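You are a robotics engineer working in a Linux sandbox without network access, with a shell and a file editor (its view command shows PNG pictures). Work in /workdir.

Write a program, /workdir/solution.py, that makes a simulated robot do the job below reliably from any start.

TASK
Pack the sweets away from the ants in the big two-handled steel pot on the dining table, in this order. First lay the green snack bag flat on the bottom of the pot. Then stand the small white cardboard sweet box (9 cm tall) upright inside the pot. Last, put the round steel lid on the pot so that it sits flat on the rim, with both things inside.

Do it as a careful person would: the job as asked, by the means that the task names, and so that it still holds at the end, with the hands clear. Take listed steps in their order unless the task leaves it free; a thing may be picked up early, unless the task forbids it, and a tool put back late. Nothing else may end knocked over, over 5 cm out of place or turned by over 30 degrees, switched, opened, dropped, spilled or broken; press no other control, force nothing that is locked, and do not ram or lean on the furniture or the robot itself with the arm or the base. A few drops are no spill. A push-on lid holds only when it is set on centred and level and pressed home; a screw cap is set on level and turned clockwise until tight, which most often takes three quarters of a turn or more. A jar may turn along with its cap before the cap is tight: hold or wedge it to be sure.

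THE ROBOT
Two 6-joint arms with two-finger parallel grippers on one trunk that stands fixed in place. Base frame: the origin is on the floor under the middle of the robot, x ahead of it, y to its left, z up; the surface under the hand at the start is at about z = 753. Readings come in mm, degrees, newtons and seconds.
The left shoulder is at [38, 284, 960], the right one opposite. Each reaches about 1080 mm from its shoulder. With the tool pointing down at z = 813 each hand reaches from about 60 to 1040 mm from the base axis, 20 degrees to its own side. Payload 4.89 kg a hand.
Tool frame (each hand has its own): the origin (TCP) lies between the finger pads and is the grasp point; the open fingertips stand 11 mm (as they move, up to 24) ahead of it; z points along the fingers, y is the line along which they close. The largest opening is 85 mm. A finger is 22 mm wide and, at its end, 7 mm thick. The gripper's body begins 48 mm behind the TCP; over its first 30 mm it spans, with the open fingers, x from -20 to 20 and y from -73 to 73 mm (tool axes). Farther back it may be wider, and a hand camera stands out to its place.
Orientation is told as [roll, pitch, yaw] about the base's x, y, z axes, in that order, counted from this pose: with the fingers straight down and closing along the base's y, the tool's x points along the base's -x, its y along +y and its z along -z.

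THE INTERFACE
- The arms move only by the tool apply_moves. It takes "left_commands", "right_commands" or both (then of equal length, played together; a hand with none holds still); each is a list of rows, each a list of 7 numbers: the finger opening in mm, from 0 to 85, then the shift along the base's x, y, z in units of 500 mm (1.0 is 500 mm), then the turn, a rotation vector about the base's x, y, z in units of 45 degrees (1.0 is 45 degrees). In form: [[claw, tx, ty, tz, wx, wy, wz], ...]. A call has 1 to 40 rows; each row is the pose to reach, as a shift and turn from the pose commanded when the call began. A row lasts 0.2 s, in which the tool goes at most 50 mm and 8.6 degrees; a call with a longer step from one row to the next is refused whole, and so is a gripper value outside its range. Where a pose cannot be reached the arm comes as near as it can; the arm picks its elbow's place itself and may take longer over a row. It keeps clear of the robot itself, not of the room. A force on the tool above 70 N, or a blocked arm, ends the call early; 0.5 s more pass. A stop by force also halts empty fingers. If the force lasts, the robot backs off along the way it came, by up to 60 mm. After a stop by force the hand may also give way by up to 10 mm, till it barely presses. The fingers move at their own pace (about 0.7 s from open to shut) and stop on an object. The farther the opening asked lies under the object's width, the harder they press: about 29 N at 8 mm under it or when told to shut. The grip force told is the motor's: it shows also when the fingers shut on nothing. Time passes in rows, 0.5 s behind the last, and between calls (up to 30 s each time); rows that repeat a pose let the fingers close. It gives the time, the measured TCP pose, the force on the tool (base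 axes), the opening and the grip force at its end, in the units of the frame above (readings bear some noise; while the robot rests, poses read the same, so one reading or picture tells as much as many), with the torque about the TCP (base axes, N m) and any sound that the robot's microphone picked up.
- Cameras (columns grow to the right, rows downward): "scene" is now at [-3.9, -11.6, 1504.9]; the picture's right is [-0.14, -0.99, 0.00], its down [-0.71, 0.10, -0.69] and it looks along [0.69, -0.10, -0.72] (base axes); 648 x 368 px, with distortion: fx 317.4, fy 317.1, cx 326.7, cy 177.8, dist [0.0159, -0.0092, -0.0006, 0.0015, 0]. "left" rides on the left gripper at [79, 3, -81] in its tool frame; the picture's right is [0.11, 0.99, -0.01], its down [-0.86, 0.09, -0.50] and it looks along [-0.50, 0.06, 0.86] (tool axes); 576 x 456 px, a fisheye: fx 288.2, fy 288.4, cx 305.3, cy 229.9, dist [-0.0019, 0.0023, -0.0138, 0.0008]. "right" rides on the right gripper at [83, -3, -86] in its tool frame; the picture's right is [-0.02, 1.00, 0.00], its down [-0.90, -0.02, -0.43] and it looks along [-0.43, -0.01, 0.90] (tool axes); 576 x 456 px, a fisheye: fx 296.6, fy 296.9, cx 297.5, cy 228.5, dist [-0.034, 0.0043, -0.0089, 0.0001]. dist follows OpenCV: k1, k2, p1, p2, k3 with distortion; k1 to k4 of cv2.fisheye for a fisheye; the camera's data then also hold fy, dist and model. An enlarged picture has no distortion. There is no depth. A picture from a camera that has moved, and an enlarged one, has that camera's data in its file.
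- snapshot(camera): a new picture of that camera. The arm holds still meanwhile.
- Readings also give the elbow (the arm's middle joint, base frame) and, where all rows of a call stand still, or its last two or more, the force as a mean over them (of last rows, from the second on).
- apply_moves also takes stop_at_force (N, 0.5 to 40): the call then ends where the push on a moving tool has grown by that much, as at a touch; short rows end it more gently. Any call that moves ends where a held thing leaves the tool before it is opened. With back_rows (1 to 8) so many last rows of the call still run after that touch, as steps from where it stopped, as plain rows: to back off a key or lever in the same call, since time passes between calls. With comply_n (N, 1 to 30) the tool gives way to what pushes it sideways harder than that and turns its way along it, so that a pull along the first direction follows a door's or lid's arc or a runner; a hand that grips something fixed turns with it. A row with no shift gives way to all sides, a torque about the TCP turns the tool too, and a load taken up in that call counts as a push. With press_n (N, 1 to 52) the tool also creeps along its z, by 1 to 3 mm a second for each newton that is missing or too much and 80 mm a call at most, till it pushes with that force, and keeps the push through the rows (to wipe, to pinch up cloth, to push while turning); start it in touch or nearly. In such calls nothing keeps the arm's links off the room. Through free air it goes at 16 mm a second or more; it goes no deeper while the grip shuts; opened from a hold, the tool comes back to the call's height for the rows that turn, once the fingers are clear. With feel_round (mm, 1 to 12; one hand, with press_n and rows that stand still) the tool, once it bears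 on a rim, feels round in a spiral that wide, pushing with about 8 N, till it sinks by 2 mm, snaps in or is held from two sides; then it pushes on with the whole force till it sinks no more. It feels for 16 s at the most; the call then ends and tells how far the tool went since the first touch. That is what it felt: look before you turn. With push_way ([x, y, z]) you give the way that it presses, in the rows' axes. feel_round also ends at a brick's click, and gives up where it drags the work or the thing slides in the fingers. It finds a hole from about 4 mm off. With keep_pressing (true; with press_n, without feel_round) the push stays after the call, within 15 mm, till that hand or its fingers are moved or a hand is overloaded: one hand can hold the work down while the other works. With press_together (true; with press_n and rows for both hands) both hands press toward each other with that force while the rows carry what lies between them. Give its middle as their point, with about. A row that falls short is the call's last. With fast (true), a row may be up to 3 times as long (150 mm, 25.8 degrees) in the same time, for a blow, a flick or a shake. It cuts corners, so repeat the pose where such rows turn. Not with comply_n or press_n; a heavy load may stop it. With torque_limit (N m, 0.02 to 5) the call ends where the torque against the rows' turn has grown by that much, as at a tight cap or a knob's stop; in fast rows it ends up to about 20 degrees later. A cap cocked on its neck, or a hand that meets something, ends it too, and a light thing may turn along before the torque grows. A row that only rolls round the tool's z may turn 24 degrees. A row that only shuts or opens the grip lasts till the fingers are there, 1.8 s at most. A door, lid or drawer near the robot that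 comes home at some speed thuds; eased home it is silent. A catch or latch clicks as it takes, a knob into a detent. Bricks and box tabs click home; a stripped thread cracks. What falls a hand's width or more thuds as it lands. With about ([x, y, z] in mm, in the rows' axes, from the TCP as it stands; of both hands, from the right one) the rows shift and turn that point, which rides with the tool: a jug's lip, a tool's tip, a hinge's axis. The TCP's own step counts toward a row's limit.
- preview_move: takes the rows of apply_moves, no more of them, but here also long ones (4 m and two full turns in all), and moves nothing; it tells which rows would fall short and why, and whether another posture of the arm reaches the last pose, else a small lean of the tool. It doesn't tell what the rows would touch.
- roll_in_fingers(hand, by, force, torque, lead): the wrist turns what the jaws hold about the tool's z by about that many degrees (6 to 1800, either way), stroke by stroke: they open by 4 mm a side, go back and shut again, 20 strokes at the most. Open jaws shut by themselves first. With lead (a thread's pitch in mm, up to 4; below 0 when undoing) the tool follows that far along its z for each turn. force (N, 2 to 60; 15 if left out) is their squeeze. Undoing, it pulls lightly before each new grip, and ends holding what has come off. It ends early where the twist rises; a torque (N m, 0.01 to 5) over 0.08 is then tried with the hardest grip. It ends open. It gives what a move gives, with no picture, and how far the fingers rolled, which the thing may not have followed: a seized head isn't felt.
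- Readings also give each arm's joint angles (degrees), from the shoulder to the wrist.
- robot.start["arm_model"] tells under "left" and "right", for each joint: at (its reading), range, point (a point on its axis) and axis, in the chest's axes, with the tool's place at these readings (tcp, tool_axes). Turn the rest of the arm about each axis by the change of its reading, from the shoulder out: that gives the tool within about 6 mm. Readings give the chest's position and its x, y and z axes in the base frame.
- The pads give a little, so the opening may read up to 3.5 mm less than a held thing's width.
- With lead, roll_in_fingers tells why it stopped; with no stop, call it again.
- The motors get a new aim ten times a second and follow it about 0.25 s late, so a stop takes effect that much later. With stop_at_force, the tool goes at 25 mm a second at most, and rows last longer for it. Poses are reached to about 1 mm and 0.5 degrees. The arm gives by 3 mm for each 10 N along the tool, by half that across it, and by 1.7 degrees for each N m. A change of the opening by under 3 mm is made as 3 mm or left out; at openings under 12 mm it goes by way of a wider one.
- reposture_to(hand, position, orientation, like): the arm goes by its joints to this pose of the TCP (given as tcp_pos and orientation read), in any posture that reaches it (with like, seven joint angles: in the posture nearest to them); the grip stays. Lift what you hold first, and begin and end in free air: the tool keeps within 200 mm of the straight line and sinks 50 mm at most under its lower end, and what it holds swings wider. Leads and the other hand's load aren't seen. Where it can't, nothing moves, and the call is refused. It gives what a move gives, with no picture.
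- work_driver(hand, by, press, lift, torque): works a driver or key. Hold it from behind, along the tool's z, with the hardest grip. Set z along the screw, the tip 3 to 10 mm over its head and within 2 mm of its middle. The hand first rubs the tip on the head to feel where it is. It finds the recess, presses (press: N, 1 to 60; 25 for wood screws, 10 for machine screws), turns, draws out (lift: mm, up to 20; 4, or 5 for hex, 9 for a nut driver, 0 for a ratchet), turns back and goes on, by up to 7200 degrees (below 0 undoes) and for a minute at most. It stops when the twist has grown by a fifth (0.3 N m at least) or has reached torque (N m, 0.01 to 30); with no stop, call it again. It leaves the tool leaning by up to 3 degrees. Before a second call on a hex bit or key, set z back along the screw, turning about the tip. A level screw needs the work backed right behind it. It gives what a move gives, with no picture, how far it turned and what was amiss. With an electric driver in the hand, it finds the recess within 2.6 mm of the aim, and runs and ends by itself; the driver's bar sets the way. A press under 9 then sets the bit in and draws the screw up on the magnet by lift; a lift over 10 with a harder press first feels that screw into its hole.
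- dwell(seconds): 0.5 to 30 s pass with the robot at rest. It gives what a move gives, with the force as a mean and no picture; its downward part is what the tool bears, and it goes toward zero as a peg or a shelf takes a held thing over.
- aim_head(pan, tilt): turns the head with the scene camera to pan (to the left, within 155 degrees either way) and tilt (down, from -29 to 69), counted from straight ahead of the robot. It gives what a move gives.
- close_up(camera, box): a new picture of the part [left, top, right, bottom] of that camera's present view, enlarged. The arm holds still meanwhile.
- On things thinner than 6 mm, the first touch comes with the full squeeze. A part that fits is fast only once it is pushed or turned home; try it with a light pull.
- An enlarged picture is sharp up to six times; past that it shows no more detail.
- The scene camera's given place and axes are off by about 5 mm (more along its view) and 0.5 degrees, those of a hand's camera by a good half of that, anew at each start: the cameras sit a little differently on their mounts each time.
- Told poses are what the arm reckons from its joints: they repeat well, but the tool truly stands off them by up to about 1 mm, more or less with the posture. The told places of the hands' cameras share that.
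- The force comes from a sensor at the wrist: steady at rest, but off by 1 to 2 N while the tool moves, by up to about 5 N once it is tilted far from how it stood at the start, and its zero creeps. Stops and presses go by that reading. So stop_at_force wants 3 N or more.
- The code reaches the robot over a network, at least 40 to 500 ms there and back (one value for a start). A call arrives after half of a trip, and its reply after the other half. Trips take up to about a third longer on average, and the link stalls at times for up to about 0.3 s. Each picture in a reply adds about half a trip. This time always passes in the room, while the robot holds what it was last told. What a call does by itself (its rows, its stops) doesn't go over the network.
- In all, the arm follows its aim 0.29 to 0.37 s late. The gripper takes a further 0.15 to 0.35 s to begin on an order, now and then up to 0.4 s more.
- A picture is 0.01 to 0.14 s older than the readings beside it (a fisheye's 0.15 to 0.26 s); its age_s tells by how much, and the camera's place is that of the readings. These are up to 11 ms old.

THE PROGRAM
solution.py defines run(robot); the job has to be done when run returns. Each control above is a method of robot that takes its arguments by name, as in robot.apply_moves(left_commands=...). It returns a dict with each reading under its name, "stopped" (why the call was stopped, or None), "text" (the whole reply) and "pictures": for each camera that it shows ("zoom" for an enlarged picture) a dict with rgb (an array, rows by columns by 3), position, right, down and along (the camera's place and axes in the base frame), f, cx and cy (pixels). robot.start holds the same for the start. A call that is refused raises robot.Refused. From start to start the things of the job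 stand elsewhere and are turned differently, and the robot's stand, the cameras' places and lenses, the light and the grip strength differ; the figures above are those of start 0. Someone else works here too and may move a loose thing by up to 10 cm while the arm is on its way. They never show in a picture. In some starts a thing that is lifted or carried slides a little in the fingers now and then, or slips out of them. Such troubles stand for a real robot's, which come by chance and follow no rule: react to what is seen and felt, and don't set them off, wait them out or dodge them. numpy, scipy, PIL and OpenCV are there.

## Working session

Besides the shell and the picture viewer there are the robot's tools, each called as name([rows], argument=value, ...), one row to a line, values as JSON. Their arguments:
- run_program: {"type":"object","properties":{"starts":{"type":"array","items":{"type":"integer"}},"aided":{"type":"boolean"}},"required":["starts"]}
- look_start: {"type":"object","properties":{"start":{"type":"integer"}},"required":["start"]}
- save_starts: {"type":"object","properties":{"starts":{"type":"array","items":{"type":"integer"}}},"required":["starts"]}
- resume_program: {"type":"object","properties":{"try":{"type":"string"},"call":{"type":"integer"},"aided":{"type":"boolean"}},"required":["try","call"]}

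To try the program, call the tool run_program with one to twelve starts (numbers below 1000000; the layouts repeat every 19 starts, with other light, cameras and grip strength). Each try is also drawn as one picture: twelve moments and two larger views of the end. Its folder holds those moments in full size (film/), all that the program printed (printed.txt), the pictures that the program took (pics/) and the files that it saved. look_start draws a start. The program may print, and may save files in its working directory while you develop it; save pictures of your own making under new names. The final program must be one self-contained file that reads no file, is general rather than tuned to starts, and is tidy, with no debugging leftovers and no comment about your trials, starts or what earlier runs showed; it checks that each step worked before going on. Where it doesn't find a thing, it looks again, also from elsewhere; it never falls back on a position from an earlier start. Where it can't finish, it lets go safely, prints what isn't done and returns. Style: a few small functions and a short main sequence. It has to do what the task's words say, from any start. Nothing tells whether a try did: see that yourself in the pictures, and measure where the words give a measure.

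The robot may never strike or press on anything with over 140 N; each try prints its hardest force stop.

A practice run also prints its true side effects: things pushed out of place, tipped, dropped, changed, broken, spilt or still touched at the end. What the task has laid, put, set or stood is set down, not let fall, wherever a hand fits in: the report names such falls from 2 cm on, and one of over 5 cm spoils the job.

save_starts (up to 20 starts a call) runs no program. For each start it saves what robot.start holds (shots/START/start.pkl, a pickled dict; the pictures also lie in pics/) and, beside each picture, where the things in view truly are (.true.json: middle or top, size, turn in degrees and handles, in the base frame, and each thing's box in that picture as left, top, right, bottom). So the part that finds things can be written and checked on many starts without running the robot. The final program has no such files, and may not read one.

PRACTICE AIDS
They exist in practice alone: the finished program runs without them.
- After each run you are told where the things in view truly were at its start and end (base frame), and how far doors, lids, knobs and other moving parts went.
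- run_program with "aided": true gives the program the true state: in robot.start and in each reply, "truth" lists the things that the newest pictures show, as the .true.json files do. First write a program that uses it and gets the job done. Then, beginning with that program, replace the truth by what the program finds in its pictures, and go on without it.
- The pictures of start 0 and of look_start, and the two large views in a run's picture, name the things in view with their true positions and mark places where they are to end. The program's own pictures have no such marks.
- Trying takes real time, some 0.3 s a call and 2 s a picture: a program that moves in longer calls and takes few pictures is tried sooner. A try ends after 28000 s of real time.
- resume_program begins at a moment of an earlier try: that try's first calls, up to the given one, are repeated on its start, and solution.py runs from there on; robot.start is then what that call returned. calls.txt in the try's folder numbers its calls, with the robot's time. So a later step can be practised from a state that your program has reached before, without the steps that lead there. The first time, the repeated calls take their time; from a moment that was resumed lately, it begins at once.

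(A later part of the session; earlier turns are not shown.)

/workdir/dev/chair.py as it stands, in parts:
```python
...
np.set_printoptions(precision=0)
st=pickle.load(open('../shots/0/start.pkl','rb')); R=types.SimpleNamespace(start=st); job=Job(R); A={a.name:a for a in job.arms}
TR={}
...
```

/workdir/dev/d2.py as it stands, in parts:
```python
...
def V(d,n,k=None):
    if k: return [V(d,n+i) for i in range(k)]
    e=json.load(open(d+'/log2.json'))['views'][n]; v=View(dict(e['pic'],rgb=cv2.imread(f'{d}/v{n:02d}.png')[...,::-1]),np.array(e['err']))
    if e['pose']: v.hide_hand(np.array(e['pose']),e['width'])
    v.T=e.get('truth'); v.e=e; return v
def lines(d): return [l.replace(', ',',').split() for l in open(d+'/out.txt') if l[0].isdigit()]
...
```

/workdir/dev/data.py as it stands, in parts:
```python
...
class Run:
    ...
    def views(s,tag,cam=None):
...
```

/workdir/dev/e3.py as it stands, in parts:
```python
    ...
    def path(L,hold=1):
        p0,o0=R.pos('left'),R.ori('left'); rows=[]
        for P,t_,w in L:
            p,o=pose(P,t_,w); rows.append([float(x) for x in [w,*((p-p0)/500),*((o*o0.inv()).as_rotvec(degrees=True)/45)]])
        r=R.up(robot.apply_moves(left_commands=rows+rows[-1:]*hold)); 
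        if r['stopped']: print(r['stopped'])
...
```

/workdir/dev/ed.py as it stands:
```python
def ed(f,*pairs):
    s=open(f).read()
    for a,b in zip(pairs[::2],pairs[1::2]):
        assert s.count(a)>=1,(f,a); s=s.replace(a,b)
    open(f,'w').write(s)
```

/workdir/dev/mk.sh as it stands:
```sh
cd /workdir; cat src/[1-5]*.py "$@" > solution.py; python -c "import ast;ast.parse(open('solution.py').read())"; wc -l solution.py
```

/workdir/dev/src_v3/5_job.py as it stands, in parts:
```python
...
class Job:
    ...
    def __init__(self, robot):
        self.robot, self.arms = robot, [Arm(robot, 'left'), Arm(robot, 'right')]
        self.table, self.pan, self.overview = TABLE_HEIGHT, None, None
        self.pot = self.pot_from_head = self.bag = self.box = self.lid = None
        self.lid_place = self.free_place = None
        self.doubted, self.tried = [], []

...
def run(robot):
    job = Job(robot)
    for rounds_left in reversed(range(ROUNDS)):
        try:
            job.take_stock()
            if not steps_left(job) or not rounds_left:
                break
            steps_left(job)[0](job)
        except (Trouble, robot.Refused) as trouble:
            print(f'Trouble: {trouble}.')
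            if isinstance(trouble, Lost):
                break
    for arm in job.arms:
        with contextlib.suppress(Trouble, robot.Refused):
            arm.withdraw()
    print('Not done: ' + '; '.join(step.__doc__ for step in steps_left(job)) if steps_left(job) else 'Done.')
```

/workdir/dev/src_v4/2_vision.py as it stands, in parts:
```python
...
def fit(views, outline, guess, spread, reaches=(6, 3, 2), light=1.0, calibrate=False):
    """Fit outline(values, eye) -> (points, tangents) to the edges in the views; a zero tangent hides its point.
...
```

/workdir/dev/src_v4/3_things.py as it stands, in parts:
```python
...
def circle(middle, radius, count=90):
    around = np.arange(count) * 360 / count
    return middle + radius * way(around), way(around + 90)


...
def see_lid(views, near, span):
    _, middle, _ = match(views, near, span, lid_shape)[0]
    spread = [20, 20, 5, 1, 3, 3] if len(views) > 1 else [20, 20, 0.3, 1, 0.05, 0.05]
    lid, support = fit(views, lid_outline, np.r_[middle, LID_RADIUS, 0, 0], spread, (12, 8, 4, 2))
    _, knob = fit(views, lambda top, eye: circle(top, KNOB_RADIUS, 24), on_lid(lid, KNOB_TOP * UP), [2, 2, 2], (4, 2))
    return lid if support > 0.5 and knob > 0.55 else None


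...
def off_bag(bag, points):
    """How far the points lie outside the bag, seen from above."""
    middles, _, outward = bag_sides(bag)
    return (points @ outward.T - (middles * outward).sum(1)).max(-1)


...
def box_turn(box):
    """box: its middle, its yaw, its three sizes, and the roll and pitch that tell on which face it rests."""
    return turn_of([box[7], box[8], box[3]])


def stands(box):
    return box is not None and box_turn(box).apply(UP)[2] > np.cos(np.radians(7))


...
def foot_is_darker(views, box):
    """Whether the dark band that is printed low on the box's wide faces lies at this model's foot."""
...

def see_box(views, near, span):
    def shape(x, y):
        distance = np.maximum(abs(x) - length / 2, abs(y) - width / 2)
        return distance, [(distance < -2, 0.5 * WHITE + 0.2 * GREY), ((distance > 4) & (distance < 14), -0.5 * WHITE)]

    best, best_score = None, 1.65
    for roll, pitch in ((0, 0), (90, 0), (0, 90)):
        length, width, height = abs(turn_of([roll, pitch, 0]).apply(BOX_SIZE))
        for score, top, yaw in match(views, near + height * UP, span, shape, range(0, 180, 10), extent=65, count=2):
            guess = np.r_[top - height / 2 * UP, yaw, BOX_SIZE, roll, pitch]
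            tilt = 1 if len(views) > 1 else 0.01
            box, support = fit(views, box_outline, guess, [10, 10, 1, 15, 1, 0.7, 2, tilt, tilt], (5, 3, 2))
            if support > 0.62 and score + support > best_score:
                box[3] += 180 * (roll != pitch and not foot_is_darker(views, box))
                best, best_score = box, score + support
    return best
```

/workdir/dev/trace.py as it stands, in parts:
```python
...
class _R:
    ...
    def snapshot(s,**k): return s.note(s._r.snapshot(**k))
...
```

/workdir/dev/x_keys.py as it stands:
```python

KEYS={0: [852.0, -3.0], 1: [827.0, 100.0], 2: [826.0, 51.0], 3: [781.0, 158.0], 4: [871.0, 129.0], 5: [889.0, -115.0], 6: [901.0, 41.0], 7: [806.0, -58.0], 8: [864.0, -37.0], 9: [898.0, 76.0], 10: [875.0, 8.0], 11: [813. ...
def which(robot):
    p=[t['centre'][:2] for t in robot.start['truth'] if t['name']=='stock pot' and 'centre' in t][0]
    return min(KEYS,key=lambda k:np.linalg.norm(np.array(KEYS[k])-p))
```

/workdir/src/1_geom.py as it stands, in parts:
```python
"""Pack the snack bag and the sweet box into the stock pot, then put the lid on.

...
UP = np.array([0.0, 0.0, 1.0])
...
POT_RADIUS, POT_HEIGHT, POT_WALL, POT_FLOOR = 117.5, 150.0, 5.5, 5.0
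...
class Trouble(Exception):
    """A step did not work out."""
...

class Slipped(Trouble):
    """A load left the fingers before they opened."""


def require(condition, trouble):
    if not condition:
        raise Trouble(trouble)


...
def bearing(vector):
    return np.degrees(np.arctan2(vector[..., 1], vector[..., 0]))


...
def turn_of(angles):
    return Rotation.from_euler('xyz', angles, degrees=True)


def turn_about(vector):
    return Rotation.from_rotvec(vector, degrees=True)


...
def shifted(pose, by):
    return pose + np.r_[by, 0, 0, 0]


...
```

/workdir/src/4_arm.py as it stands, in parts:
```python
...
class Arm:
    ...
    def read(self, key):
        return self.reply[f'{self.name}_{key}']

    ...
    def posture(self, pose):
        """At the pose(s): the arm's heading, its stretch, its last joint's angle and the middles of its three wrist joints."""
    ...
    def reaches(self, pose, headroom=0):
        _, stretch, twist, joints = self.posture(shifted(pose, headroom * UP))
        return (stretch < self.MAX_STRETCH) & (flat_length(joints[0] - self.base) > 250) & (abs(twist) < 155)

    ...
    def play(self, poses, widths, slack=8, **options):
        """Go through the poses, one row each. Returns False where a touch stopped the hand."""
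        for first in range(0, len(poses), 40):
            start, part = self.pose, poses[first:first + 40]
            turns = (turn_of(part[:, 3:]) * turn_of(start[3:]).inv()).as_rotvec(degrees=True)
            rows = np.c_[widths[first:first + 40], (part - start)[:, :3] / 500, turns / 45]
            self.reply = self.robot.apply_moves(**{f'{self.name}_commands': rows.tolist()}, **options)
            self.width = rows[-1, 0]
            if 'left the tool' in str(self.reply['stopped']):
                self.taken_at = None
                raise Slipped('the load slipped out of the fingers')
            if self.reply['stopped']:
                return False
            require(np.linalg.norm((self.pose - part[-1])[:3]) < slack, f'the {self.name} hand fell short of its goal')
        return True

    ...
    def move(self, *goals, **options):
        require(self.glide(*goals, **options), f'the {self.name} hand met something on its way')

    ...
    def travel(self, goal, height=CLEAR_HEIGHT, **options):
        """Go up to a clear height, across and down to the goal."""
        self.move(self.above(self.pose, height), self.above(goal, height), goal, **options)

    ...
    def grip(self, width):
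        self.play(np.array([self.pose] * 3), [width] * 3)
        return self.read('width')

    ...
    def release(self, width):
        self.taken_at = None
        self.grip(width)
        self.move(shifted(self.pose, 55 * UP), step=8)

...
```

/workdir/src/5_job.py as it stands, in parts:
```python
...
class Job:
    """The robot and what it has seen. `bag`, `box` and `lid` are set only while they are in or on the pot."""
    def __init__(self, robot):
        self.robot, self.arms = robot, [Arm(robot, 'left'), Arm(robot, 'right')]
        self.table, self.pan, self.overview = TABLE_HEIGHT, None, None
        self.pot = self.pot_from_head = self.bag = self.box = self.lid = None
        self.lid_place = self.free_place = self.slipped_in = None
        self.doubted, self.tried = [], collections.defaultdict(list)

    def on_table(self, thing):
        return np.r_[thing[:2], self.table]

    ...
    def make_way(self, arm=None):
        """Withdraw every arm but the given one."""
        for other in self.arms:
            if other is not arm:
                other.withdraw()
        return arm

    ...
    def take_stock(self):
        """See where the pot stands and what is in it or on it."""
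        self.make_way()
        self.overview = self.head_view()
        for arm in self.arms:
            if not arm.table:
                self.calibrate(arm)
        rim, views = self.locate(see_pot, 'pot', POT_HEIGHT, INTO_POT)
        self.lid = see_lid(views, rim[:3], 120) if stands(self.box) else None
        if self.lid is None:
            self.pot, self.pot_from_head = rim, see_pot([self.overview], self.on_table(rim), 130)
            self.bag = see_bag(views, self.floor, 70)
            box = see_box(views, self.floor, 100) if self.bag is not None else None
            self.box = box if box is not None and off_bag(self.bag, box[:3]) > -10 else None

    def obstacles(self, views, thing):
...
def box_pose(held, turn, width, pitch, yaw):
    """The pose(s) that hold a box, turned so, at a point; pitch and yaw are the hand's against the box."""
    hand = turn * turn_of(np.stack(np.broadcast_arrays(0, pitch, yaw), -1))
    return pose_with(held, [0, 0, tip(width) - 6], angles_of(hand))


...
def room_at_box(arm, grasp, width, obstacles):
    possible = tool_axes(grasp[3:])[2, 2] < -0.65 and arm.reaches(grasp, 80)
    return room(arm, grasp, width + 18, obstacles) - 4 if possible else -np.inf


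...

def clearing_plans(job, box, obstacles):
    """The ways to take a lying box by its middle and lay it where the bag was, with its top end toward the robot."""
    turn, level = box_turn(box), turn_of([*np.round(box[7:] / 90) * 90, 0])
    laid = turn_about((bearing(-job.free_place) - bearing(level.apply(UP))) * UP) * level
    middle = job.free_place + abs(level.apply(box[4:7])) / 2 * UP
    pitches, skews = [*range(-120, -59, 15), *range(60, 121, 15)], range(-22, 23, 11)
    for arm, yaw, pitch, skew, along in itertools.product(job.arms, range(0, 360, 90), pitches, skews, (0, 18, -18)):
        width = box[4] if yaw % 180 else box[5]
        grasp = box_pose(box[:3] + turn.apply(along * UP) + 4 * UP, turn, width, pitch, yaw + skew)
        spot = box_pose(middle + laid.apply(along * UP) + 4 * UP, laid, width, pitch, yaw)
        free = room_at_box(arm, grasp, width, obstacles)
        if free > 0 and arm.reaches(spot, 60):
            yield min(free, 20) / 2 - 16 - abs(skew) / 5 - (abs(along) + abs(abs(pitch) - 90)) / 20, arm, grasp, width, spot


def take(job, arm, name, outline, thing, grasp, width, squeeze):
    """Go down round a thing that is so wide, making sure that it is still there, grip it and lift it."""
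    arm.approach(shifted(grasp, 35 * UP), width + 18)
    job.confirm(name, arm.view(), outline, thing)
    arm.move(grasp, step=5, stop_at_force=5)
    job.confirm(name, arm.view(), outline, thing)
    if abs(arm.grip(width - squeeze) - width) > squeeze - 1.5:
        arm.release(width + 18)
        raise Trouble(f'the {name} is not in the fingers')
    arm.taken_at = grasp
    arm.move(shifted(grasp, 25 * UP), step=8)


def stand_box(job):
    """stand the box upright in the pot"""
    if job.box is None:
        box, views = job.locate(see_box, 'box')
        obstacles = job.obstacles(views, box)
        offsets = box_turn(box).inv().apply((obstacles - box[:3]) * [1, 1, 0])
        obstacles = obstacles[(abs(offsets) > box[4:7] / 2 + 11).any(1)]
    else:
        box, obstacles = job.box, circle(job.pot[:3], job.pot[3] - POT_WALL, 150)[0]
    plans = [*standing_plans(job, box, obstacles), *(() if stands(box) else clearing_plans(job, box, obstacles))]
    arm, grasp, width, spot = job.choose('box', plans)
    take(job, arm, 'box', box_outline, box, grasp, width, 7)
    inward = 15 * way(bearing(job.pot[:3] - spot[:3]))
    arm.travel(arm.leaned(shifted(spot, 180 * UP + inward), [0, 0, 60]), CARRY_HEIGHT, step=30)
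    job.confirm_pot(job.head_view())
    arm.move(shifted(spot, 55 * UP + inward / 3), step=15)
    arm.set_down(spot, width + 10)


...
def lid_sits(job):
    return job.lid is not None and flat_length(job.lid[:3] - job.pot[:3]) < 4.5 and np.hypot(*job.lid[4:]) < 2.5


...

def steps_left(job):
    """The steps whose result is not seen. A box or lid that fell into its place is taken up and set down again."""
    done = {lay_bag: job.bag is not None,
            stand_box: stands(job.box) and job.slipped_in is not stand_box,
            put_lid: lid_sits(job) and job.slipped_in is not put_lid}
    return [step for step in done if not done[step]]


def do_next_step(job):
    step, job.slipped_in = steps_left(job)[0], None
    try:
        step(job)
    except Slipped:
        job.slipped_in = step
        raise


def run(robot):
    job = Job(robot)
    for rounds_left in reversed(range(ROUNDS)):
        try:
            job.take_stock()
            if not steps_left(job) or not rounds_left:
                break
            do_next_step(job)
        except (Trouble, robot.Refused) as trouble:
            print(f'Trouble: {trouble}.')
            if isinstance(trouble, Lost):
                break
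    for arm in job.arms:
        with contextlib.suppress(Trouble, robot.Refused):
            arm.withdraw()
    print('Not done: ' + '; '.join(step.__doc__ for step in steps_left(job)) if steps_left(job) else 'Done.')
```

```bash
cd /workdir && cat > /tmp/e.py <<'EOF'
import sys,re; sys.path.insert(0,'dev')
from ed import ed
ed('src/1_geom.py','''class Slipped(Trouble):
    """A load left the fingers before they opened."""


''','')
ed('src/4_arm.py',"raise Slipped(","raise Trouble(")
ed('dev/x_force.py',"raise Slipped(","raise Trouble(")
ed('src/3_things.py',"    return lid if support > 0.5 and knob > 0.55 else None","    return lid if support > 0.5 and knob > (0.55 if len(views) > 1 else 0.3) else None",
'''                best, best_score = box, score + support
    return best
''','''                best, best_score = box, score + support
    if best is None or stands(best) or len(views) == 1:
        return best
    return fit(views, box_outline, best, [5, 5, 8, 5, 1, 0.7, 2, 6, 6], (6, 4, 3, 2))[0]  # It may lie aslant on something.
''')
s=open('src/5_job.py').read()
a=s.index('def clearing_plans'); b=s.index('def take(')
s=s[:a]+'''def clearing_plans(job, box, obstacles):
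    """The ways to take a fallen box by its middle and lay it where the bag was, best with its top end toward the robot."""
    turn, pitches, skews = box_turn(box), [*range(-135, -59, 15), *range(60, 121, 15)], range(-22, 23, 11)
    for arm, yaw, pitch, skew, along in itertools.product(job.arms, range(0, 360, 90), pitches, skews, (0, 18, -18)):
        width, depth = box[[4, 5]] if yaw % 180 else box[[5, 4]]
        laid = turn_of([0, -90 * np.sign(pitch), bearing(job.free_place)]) * turn_about(-yaw * UP)
        grasp = box_pose(box[:3] + turn.apply(along * UP) + 4 * UP, turn, width, pitch, yaw + skew)
        spot = box_pose(job.free_place + laid.apply(along * UP) + (depth / 2 + 4) * UP, laid, width, pitch, yaw)
        free = room_at_box(arm, grasp, width, obstacles)
        if free > 0 and arm.reaches(spot, 60):
            ease = np.sign(pitch) - abs(skew) / 5 - (abs(along) + abs(abs(pitch) - 90)) / 20
            yield min(free, 20) / 2 - 17 + ease, arm, grasp, width, spot


'''+s[b:]
a=s.index('def steps_left'); b=s.index('def run(')
s=s[:a]+'''def steps_left(job):
    """The steps whose result is not seen, in their order."""
    done = {lay_bag: job.bag is not None, stand_box: stands(job.box), put_lid: lid_sits(job)}
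    return [step for step in done if not done[step]]


'''+s[b:]
open('src/5_job.py','w').write(s)
ed('src/5_job.py',"            do_next_step(job)","            steps_left(job)[0](job)",
"self.lid_place = self.free_place = self.slipped_in = None","self.lid_place = self.free_place = None",
'''            box = see_box(views, self.floor, 100) if self.bag is not None else None
            self.box = box if box is not None and off_bag(self.bag, box[:3]) > -10 else None
''','''            box = see_box(views, self.floor, 100) if self.bag is not None and self.tried['box'] else None
            self.box = None if box is None or is_bag_end(box, self.bag) else box
''',
'''        obstacles = job.obstacles(views, box)
        offsets''','''        if job.tried['box'] and stands(box) and not foot_is_darker(views, box):
            box[7] += 180  # It has fallen on its head.
        obstacles = job.obstacles(views, box)
        offsets''')
ed('src/3_things.py','''def see_box(views''','''def is_bag_end(box, bag):
    """Whether a supposed box is only the bag's white end, which looks like the box's narrow side."""
    return abs(box[8]) > 45 and off_bag(bag, box[:3]) < 0


def see_box(views''')
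EOF
python /tmp/e.py; cat > dev/t10.py <<'EOF'
from d2 import *
from multiprocessing import Pool
cv2.setNumThreads(1)
st=pickle.load(open('../shots/0/start.pkl','rb')); R=types.SimpleNamespace(start=st)
def one(a):
    d,c,S=a; views=V(d,c[1][0],len(c[1])); t=views[-1].T.get('sweet box'); box=see_box(views,np.array(c[2]),c[3])
    o='%s v%d+%d T %s yaw %d tilt %d | '%(d[8:].replace('_start','/'),c[1][0],len(views),t['centre'],t['yaw'],t['tilt'])
    if box is None: return o+'None'
    if stands(box) and not foot_is_darker(views,box): box[7]+=180
    o+='err %s tilt %d '%(box[:3]-t['centre'],np.degrees(np.arccos(box_turn(box).apply(UP)[2])))
    job=Job(R); job.pot=np.array(S['pot']); job.table=job.pot[2]-150; job.bag=np.array(S['bag']); job.free_place=job.on_table(S['free'])
    if len(views)==4:
        obstacles = job.obstacles(views, box); offsets = box_turn(box).inv().apply((obstacles - box[:3]) * [1, 1, 0]); obstacles = obstacles[(abs(offsets) > box[4:7] / 2 + 11).any(1)]
    else: obstacles=circle(job.pot[:3], job.pot[3] - POT_WALL, 150)[0]
    for f in (standing_plans,clearing_plans):
        p=max(f(job,box,obstacles),key=lambda p:p[0],default=None); o+=' | none' if not p else ' | %.0f %s %s>%s'%(p[0],p[1].name[0],p[2][3:].astype(int),p[4][[0,4]].astype(int))
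    return o
J=[]
for d in sys.argv[1:]:
    C={(c[0],c[1][0]):c for c in json.load(open(d+'/log2.json'))['calls']}; S={}; seen=set()
    for w in lines(d):
        if w[1]=='see_pot' and w[2].endswith('+3') and w[3]!='None': S['pot']=eval(w[3])
        if w[1]=='see_bag' and w[3]!='None':
            if w[2].endswith('+3'): S['bag']=eval(w[3])
            else: S.setdefault('free',eval(w[3]))
        if w[1]=='see_box' and 'T' in w and float(w[-1])>10:
            t=eval(w[w.index('T')+1]); inside=np.hypot(t[0]-S['pot'][0],t[1]-S['pot'][1])<115
            if inside==w[2].endswith('+3') and tuple(t) not in seen: seen.add(tuple(t)); J.append((d,C['see_box',int(w[2][1:-2])],dict(S)))
with Pool(2) as p: print(*p.map(one,J),sep='\n')
EOF
cd dev; time python t10.py ../runs/02[789]_*
```

```text
027/50 v31+3 T [856.0, 25.0, 763.0] yaw -35 tilt 89 | err [ 0.2 -0.  -1.5] tilt 88  | none | -22 l [  23   15 -119]>[481  15]
027/61 v33+4 T [806.0, -163.0, 757.0] yaw -62 tilt 90 | err [-0.7 -0.5 -0.7] tilt 90  | none | -14 l [  10   15 -149]>[585  14]
028/46 v33+4 T [653.0, -114.0, 758.0] yaw -5 tilt 90 | err [-0.5 -0.1 -0.5] tilt 92  | -2 r [-1 47 82]>[541 -45] | -6 l [  1  -2 -95]>[552   0]
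028/48 v33+4 T [716.0, -299.0, 755.0] yaw -151 tilt 90 | err [ 0.1  0.5 -0.4] tilt 88  | none | -12 r [-24   1 119]>[565   0]
028/48 v43+4 T [716.0, -306.0, 755.0] yaw -166 tilt 90 | err [ 0.2  1.  -0.5] tilt 89  | none | -11 r [-12   0 104]>[565   0]
028/48 v54+4 T [573.0, -169.0, 755.0] yaw 74 tilt 90 | err [-0.3  0.1  0.3] tilt 88  | 1 r [ -1  43 162]>[572 -45] | -6 l [  1   1 -16]>[582   0]
028/53 v33+4 T [695.0, -67.0, 760.0] yaw -60 tilt 90 | err [ 1.2 -0.2 -1.2] tilt 87  | -0 l [   0   42 -149]>[535 -44] | -7 l [  0 -12  30]>[542 -14]
028/56 v33+4 T [677.0, 12.0, 769.0] yaw 53 tilt 90 | err [ 0.5 -0.7 -0.3] tilt 91  | -1 r [  0  46 142]>[606 -45] | -6 l [  0  -1 -37]>[617   0]
028/57 v33+4 T [647.0, -304.0, 768.0] yaw 22 tilt 90 | err [0.9 0.4 0.2] tilt 88  | none | -8 l [ -1  31 111]>[518  30]
028/57 v44+4 T [527.0, -121.0, 768.0] yaw -103 tilt 90 | err [ 1.  -0.5 -1.2] tilt 88  | 1 r [  0  43 167]>[501 -45] | -6 l [  0   1 -12]>[511   0]
028/57 v53+4 T [569.0, -172.0, 768.0] yaw -103 tilt 90 | err [ 1.6 -0.8 -1.3] tilt 89  | 0 r [  0  44 166]>[501 -45] | -6 l [  0   0 -12]>[511   0]
028/58 v33+4 T [729.0, -50.0, 770.0] yaw 93 tilt 90 | err [-1.7 -0.3  0.6] tilt 92  | none | -17 l [   0   27 -176]>[550  29]
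028/58 v44+4 T [519.0, -56.0, 770.0] yaw -96 tilt 90 | err [-1.1  0.2 -0. ] tilt 88  | 1 r [  0  43 173]>[514 -45] | -6 l [ 0  1 -5]>[525   0]
028/61 v33+4 T [685.0, 70.0, 766.0] yaw 132 tilt 90 | err [ 0.4 -0.3  0.4] tilt 91  | -0 l [  0  26 132]>[565 -65] | -7 l [  0 -16 -47]>[577 -14]
029/43 v31+3 T [944.0, -105.0, 778.0] yaw -34 tilt 92 | err [ 2.9  2.3 -8.2] tilt 87  | none | -18 r [  10   17 -120]>[593  15]
029/47 v31+3 T [905.0, 18.0, 781.0] yaw 59 tilt 91 | err [-0.4 -1.5  1.8] tilt 94  | none | -23 l [-13 -24 -25]>[583 -30]
029/49 v31+3 T [803.0, -148.0, 788.0] yaw -100 tilt 73 | err [-0.2 -0.9  1. ] tilt 71  | -1 r [ 1  6 -9]>[472 -65] | -10 r [ 1 11 -9]>[508  30]
029/51 v33+4 T [694.0, -318.0, 785.0] yaw 13 tilt 180 | err [ 0.2 -0.7  0.3] tilt 179  | none | -24 r [  0  44 124]>[490 -45]
029/51 v49+3 T [810.0, -20.0, 762.0] yaw -13 tilt 89 | err [2.  1.7 0.7] tilt 98  | none | -9 r [ 6 -8 77]>[500   0]
real	1m9.667s
user	2m7.907s
sys	0m0.755s
```

```bash
cd /workdir; cat > dev/x_resume.py <<'EOF'

_ji2=Job.__init__
def _jinit2(self,robot):
    _ji2(self,robot); self.tried['box'].append(np.zeros((3,3)))
Job.__init__=_jinit2
_sb=stand_box
def stand_box(job):
    """stand the box"""
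    if job.free_place is None: job.free_place=job.lid_place+[-45,-250,0]
    _sb(job)
EOF
sh dev/mk.sh dev/trace.py dev/x_resume.py; grep -h -A2 "FORCE" runs/029_start{43,47,49}/out.txt | grep grip;  for s in 43 47 49; do t=$(grep -h -A2 "FORCE" runs/029_start$s/out.txt | grep grip| cut -d' ' -f1); awk -v t=$t '$2>=t-0.6 && $2<=t+0.6' runs/029_start$s/calls.txt; done;  awk '$2>=177.4 && $2<=178.6' runs/029_start51/calls.txt
```

```text
1039 solution.py
174 grip 71.1 71.2 0.1
208 grip 71.1 71.3 0.1
170 grip 71.9 71.6 0.0
78 173.6 s apply_moves
83 208.0 s apply_moves
78 170.3 s apply_moves
74 178.5 s apply_moves
```

resume_program(try="runs/029_start51", call=74, aided=true)

```text
start 51: the program ran to its end; ended at 664 s after 171 calls; force stops 0; side effects: gum box broken; picture: runs/034_start51/film.png
truly, at the start (base frame, mm): coconut candy bag middle [497.0, -225.0, 755.0]; sweet box middle [453.0, -391.0, 785.0], turned 154.0 degrees; pot lid middle [557.0, 28.0, 762.0], turned 105.0 degrees; stock pot middle [809.0, -72.0, 816.0], turned 84.0 degrees; vitamin tub middle [684.0, -399.0, 919.0], turned 99.0 degrees; milk powder tin middle [685.0, -404.0, 820.0], turned 99.0 degrees; tea box middle [463.0, -503.0, 783.0], turned 94.0 degrees; tea glass middle [777.0, -321.0, 796.0], turned 85.0 degrees; small glass middle [490.0, -570.0, 783.0], turned 80.0 degrees
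truly, at the end (base frame, mm): coconut candy bag middle [828.0, -74.0, 760.0]; pot lid middle [809.0, -72.0, 912.0], turned 88.0 degrees; stock pot middle [809.0, -72.0, 816.0], turned 84.0 degrees; vitamin tub middle [684.0, -400.0, 919.0], turned 99.0 degrees; tea box middle [463.0, -503.0, 783.0], turned 94.0 degrees; small glass middle [490.0, -570.0, 783.0], turned 80.0 degrees; milk powder tin middle [685.0, -404.0, 820.0], turned 99.0 degrees
Trouble: the box is no longer where it was.
Done.
```

resume_program(try="runs/029_start43", call=78, aided=true)

```text
start 43: the program ran to its end; ended at 350 s after 83 calls; force stops 0; side effects: gum box tipped; gum box was dropped, not set down; sweet box was let fall 15 cm into its place; picture: runs/035_start43/film.png
truly, at the start (base frame, mm): coconut candy bag middle [566.0, -221.0, 767.0]; sweet box middle [581.0, -338.0, 796.0], turned -152.0 degrees; pot lid middle [634.0, 24.0, 775.0], turned 87.0 degrees; stock pot middle [889.0, -115.0, 828.0], turned 94.0 degrees; vitamin tub middle [747.0, -453.0, 933.0], turned 46.0 degrees; milk powder tin middle [743.0, -456.0, 832.0], turned 46.0 degrees; tea glass middle [852.0, -345.0, 808.0], turned 63.0 degrees; tea box middle [499.0, -487.0, 794.0], turned 76.0 degrees; small glass middle [494.0, -558.0, 796.0], turned 71.0 degrees; omelette plate middle [930.0, -482.0, 766.0], turned 85.0 degrees
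truly, at the end (base frame, mm): sweet box middle [944.0, -105.0, 778.0], turned -34.0 degrees; pot lid middle [634.0, 24.0, 775.0], turned 87.0 degrees; stock pot middle [889.0, -115.0, 828.0], turned 94.0 degrees; tea box middle [499.0, -487.0, 794.0], turned 76.0 degrees; small glass middle [494.0, -558.0, 796.0], turned 71.0 degrees; vitamin tub middle [747.0, -453.0, 933.0], turned 46.0 degrees
Trouble: the box was not found.
Not done: stand the box; put the lid flat on the pot's rim
```

resume_program(try="runs/029_start47", call=83, aided=true)

```text
start 47: the program ran to its end; ended at 681 s after 167 calls; force stops 0; side effects: none; picture: runs/036_start47/film.png
truly, at the start (base frame, mm): coconut candy bag middle [576.0, -86.0, 773.0]; sweet box middle [561.0, -249.0, 802.0], turned -110.0 degrees; pot lid middle [593.0, 168.0, 781.0], turned 114.0 degrees; stock pot middle [898.0, 76.0, 835.0], turned 89.0 degrees; vitamin tub middle [736.0, -306.0, 943.0], turned 53.0 degrees; tea box middle [563.0, -351.0, 800.0], turned 120.0 degrees; milk powder tin middle [733.0, -310.0, 841.0], turned 53.0 degrees; small glass middle [571.0, -430.0, 802.0], turned 82.0 degrees
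truly, at the end (base frame, mm): pot lid middle [898.0, 72.0, 931.0], turned 117.0 degrees; stock pot middle [897.0, 73.0, 835.0], turned 88.0 degrees; small glass middle [571.0, -430.0, 802.0], turned 82.0 degrees; tea box middle [563.0, -351.0, 800.0], turned 120.0 degrees; vitamin tub middle [735.0, -308.0, 944.0], turned 53.0 degrees
Trouble: the pot is no longer where it was.
Done.
```

resume_program(try="runs/029_start49", call=78, aided=true)

```text
start 49: the program ran to its end; ended at 534 s after 144 calls; force stops 0; side effects: gum box broken; gum box was dropped, not set down; sweet box was let fall 8 cm into its place; picture: runs/037_start49/film.png
truly, at the start (base frame, mm): coconut candy bag middle [483.0, -240.0, 770.0]; sweet box middle [519.0, -444.0, 801.0], turned 101.0 degrees; pot lid middle [552.0, 5.0, 777.0], turned 90.0 degrees; stock pot middle [813.0, -151.0, 831.0], turned 94.0 degrees; vitamin tub middle [654.0, -500.0, 932.0], turned 41.0 degrees; milk powder tin middle [650.0, -503.0, 834.0], turned 40.0 degrees; tea box middle [415.0, -511.0, 798.0], turned 87.0 degrees
truly, at the end (base frame, mm): coconut candy bag middle [845.0, -155.0, 773.0]; pot lid middle [811.0, -152.0, 927.0], turned 69.0 degrees; stock pot middle [813.0, -151.0, 831.0], turned 94.0 degrees; vitamin tub middle [654.0, -500.0, 932.0], turned 41.0 degrees; tea box middle [415.0, -511.0, 798.0], turned 87.0 degrees; small glass middle [413.0, -577.0, 798.0], turned 72.0 degrees; milk powder tin middle [650.0, -503.0, 834.0], turned 41.0 degrees
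Done.
```

```bash
cd /workdir; for d in 034_start51 037_start49 036_start47 029_start51 029_start52 029_start54; do echo == $d; grep "plan box\| grip \|STOP\|Trouble\|FORCE\|see_box.*| T\|heard" runs/$d/out.txt | grep -v "None m" | sed 's/see_box \(v[^ ]*\) .*| T/see \1 T/' | sed -n '/plan box/,$p' | grep -v "grip 70\|grip 20.0" | cut -c1-110 | awk '{k=$2 $5 $6 $7; if($2!="see"||k!=p)print; if($2=="see")p=k}'; done; grep "see_box.*+3" runs/035_start43/out.txt | cut -c1-200
```

```text
== 034_start51
260 plan box -23.9 right [688, -310, 800, 0, 45, 125] 49 [502, -218, 771, 0, -45, -23]
288 ['heard: crack']
288 grip 41.7 50.0 35.8
313 STOP right left [0.2, 0.3, 3.2] [0.0, -0.3, 2.2] 
315 STOP right left [0.2, 0.4, 3.2] [0.2, -0.2, 1.6] 
317 grip 58.7 58.8 0.1
354 see v23+4 T [517.0, -223.0, 755.0] yaw -113.0 tilt 90
354 plan box 0.1 right [552, -239, 770, -3, 24, -25] 46 [499, -217, 825, 0, -65, -23]
Trouble: the box is no longer where it was.
413 see v32+4 T [502.0, -167.0, 755.0] yaw -114.0 tilt 90
413 plan box -0.1 right [540, -183, 767, -5, 37, -26] 46 [500, -217, 827, 0, -55, -23]
444 grip 38.8 44.4 23.6
461 STOP right left [-0.1, -0.8, 23.6] [-0.9, 0.3, 1.7] 
462 STOP right left [-0.1, -0.7, 23.6] [-0.7, -0.1, 1.5] 
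464 grip 55.8 56.0 0.2
500 see v43+4 T [515.0, -224.0, 785.0] yaw -111.0 tilt 0
500 plan box 16.1 right [519, -225, 831, 0, 16, -19] 46 [737, -68, 837, 0, 16, -4]
527 grip 39.3 44.8 20.4
546 STOP right left [0.0, -0.3, 9.9] [-0.6, -1.2, 0.5] 
548 STOP right left [0.1, -0.4, 9.9] [-0.3, -0.8, 0.2] 
550 grip 56.3 56.8 0.1
571 see v51+3 T [732.0, -67.0, 790.0] yaw -93.0 tilt 0
634 STOP right left [-0.3, 0.4, 9.4] [-1.0, -0.6, -1.9] 
635 STOP right left [-0.2, 0.1, 9.4] [-0.6, -1.4, -2.0] 
== 037_start49
230 plan box -10.2 right [804, -149, 800, 4, 13, -8] 48 [511, -247, 789, 0, 15, -26]
253 grip 41.4 46.5 22.1
271 STOP right left [-0.1, 0.1, 11.9] [0.3, 0.3, -0.5] 
272 STOP right left [-0.1, 0.1, 11.9] [1.0, 0.5, 0.0] 
274 grip 58.4 58.4 0.0
308 see v19+4 T [511.0, -247.0, 771.0] yaw -116.0 tilt 90
308 plan box 1.2 right [549, -267, 782, -1, 48, -26] 47 [498, -241, 844, 0, -45, -26]
336 ['heard: crack']
336 grip 40.2 45.2 24.1
354 STOP right left [-0.6, -0.1, 11.2] [-0.9, 0.2, 1.3] 
356 STOP right left [-1.1, -0.1, 11.1] [-1.3, -0.1, 1.4] 
357 grip 57.2 57.1 0.1
389 see v30+4 T [511.0, -247.0, 801.0] yaw -115.0 tilt 0
389 plan box 17.5 right [512, -250, 849, 0, 8, -25] 47 [746, -147, 853, 0, 8, -4]
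412 grip 39.5 44.9 23.0
429 STOP right left [-0.1, -0.1, 11.4] [0.2, 0.4, 0.6] 
431 STOP right left [0.0, -0.0, 11.3] [0.5, 0.8, 0.5] 
432 grip 56.5 57.1 0.0
451 see v38+3 T [744.0, -146.0, 806.0] yaw -94.0 tilt 0
509 STOP right left [-0.1, 0.4, 9.9] [-0.3, 0.6, -1.9] 
510 STOP right left [-0.9, 0.0, 9.9] [0.3, 1.0, -2.2] 
== 036_start47
280 plan box -19.9 left [904, 21, 803, -11, -10, -29] 46 [544, -81, 794, 0, -15, -8]
303 grip 39.1 49.7 33.3
Trouble: the pot is no longer where it was.
328 grip 74.7 74.9 0.1
349 see v16+3 T [906.0, 19.0, 782.0] yaw 59.0 tilt 91
349 plan box -20.8 left [917, 13, 798, -13, -25, -26] 46 [558, -83, 792, 0, -30, -8]
373 grip 39.4 51.1 35.6
391 STOP left left [0.0, -0.3, 18.3] [-0.3, 1.0, 2.3] 
393 STOP left left [0.0, -0.3, 18.1] [0.0, 0.7, 2.5] 
395 grip 56.4 56.4 0.1
438 see v26+4 T [549.0, -80.0, 774.0] yaw 82.0 tilt 90
438 plan box 0.7 right [590, -85, 782, 2, 48, -6] 48 [537, -80, 843, 0, -45, -8]
465 grip 41.2 46.3 21.0
484 STOP right left [0.4, 0.7, 12.6] [1.4, -0.6, 0.4] 
486 STOP right left [0.2, 0.6, 12.5] [1.4, -1.1, 0.2] 
488 grip 58.2 58.3 0.1
529 see v37+4 T [554.0, -83.0, 802.0] yaw 80.0 tilt 0
540 plan box 15.2 left [557, -83, 848, 0, 8, -10] 48 [832, 48, 854, 0, 8, 20]
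558 grip 40.8 46.1 21.3
577 STOP left left [-0.0, 0.2, 9.5] [-0.4, 0.2, 0.2] 
579 STOP left left [-0.1, 0.7, 9.7] [0.0, 0.5, 0.3] 
581 grip 57.8 58.1 0.1
602 see v45+3 T [830.0, 46.0, 807.0] yaw 110.0 tilt 0
652 STOP left left [0.5, -0.2, 8.7] [0.2, 0.7, -1.0] 
653 STOP left left [0.7, -0.2, 8.7] [-0.1, 0.8, -0.5] 
== 029_start51
156 plan box 15.0 right [457, -385, 831, 0, 25, 64] 50 [736, -68, 837, 0, 24, -4]
173 grip 42.6 48.0 20.3
178 STOP right left [-181.7, -198.4, 53.4] [-0.5, -1.0, 0.6] stopped in row 14 (right hand): the held thing le
178 ['heard: thud']
Trouble: the load slipped out of the fingers.
211 see v33+4 T [694.0, -318.0, 785.0] yaw 13.0 tilt 180
211 plan box 4.5 right [697, -318, 834, 0, 8, 12] 29 [732, -67, 840, 0, 8, -4]
221 STOP right left [5.7, 0.6, 37.4] [-0.6, 1.2, 0.5] stopped in row 9 (right hand): the force on the tool pas
Trouble: the right hand met something on its way.
254 plan box 1.7 right [704, -317, 832, 0, 32, 13] 29 [741, -58, 838, 0, 32, -12]
270 grip 22.4 28.4 24.0
FORCE pot140
284 ['heard: thud']
284 grip 53.4 53.6 0.1
Trouble: forced drop.
302 see v49+3 T [810.0, -20.0, 762.0] yaw -13.0 tilt 89
302 plan box -1.2 right [802, -55, 777, -1, 24, -104] 49 [485, -220, 823, 0, -65, -24]
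319 grip 41.7 48.8 24.6
338 STOP right left [0.4, 0.3, 25.6] [-0.3, -0.4, 2.0] 
339 STOP right left [0.3, 0.3, 25.6] [-0.1, -0.3, 2.7] 
341 grip 58.7 58.8 0.1
377 see v59+4 T [498.0, -225.0, 785.0] yaw 66.0 tilt 0
377 plan box 17.4 right [501, -227, 832, 0, 8, -25] 49 [759, -36, 839, 0, 8, -36]
393 grip 42.0 47.6 23.4
413 STOP right left [0.4, 0.6, 9.3] [-0.2, -0.9, 0.8] 
414 STOP right left [0.4, 0.2, 9.3] [-0.4, -1.2, 0.9] 
416 grip 59.0 59.6 0.0
438 see v67+3 T [756.0, -34.0, 790.0] yaw 54.0 tilt 0
490 STOP right left [0.1, -0.0, 13.6] [-1.2, -0.9, -1.4] 
492 STOP right left [0.3, -0.0, 13.6] [-1.1, -1.2, -1.3] 
== 029_start52
166 plan box 13.3 left [542, -166, 841, 0, 24, 173] 50 [746, 125, 848, 0, 24, 12]
179 grip 43.2 48.6 13.3
FORCE pot180
196 ['heard: thud']
196 grip 73.6 74.1 0.1
Trouble: forced drop.
213 see v31+3 T [750.0, 120.0, 801.0] yaw 112.0 tilt 0
213 plan box 15.4 left [756, 120, 846, -1, 26, 22] 50 [746, 125, 846, 0, 24, 12]
227 grip 42.7 48.6 13.9
242 STOP left left [-0.4, -0.0, 14.1] [-0.8, 0.9, 1.2] 
243 STOP left left [-0.3, 0.1, 14.1] [-0.6, 1.0, 1.5] 
245 grip 59.7 60.0 0.0
264 see v38+3 T [741.0, 126.0, 801.0] yaw 102.0 tilt 0
286 STOP left left [-303.0, 93.2, -171.1] [-0.2, 0.2, -0.4] stopped in row 1 (left hand): the held thing left 
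Trouble: the load slipped out of the fingers.
338 STOP left left [-0.1, 0.2, 10.4] [0.2, 0.2, -2.4] 
339 STOP left left [-0.1, 0.2, 10.4] [0.1, 0.2, -2.1] 
== 029_start54
196 plan box 10.8 left [573, -304, 832, 0, -24, 15] 49 [829, 163, 837, 0, -24, 88]
210 grip 42.3 48.4 18.8
FORCE pot180
227 ['heard: thud']
227 grip 73.4 73.7 0.0
Trouble: forced drop.
246 see v31+3 T [826.0, 152.0, 791.0] yaw 175.0 tilt 0
246 plan box 15.2 left [825, 146, 836, 2, 23, -96] 49 [820, 151, 836, 0, 24, -84]
263 grip 41.6 49.1 22.9
282 STOP left left [0.1, -0.3, 10.7] [1.4, -0.5, -0.9] 
284 STOP left left [0.1, -0.4, 10.7] [1.4, -0.6, -1.0] 
286 grip 58.6 58.9 0.1
309 see v38+3 T [817.0, 157.0, 791.0] yaw -173.0 tilt 0
353 STOP left left [-0.4, 0.3, 10.9] [-0.1, 0.1, -2.1] 
355 STOP left left [-0.0, 0.3, 10.6] [0.7, -0.1, -3.5] 
235 see_box v9+3 None m0.87 0.52 0.3 m0.98 0.65 0.33 m0.72 0.34 0.45 | T [944.0, -105.0, 778.0] yaw -34.0 tilt 92
```

```bash
cd /workdir; grep -l crack runs/*/out.txt runs/*/printed.txt; grep -h " grip " runs/02[6-9]*/out.txt runs/030*/out.txt | awk '$3!=20.0 && $5>3 && $3<45{printf "%d ",$5}'; cat > dev/x_crack.py <<'EOF'

def run(robot):
    T={}
    def note(r): T.update({t['name']:t for t in r['truth'] if 'centre' in t}); return r
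    note(robot.start); job=Job(robot); job.make_way(); note(robot.snapshot(camera='scene'))
    B=T['sweet box']; k=which(robot); across=k%3==0; pitch=0
    size=np.array(sorted(B['size']))[[1,0,2]]; box=np.r_[B['centre'],B['yaw'],size,0,0]; arm=job.arms[1]; width=size[int(across)]
    grasp=min((box_pose(box[:3]+(size[2]/2-12)*UP,box_turn(box),width,pitch,y) for y in (90-90*across,270-90*across)),key=lambda g:abs(arm.posture(g).twist))
    arm.travel(shifted(grasp,35*UP),width=width+18); arm.move(grasp,step=5,stop_at_force=6)
    print('w',width,end=': ')
    for sq in [0,1,2,3,4,5,6,7,8,9,10,12,14,17,20,26]:
        r=arm.grip(width-sq); print('%d:%.1f/%d'%(sq,width-r,arm.read('finger_force')),end=' ')
        if 'crack' in arm.reply['text']: print('CRACK'); break
        arm.grip(width+18)
    arm.release(70); robot.aim_head(pan=150,tilt=-20)
EOF
sh dev/mk.sh dev/x_keys.py dev/x_crack.py; python - <<'EOF'
import json
L=json.load(open('/workdir/runs/030_start67/log2.json')); print(L['views'][24]['truth']['sweet box'])
EOF
```

```text
runs/034_start51/out.txt
runs/037_start49/out.txt
18 18 13 19 14 13 19 19 26 18 29 24 18 16 14 13 14 13 17 17 17 18 18 18 15 20 12 13 12 13 13 14 13 13 24 15 20 20 17 20 20 24 24 23 13 13 18 22 24 24 20 22 14 24 16 25 26 28 24 975 solution.py
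{'name': 'sweet box', 'centre': [685.0, -242.0, 783.0], 'size': [47.0, 28.0, 85.0], 'yaw': -155.0, 'tilt': 0, 'foot_top_z': [741.0, 826.0]}
```

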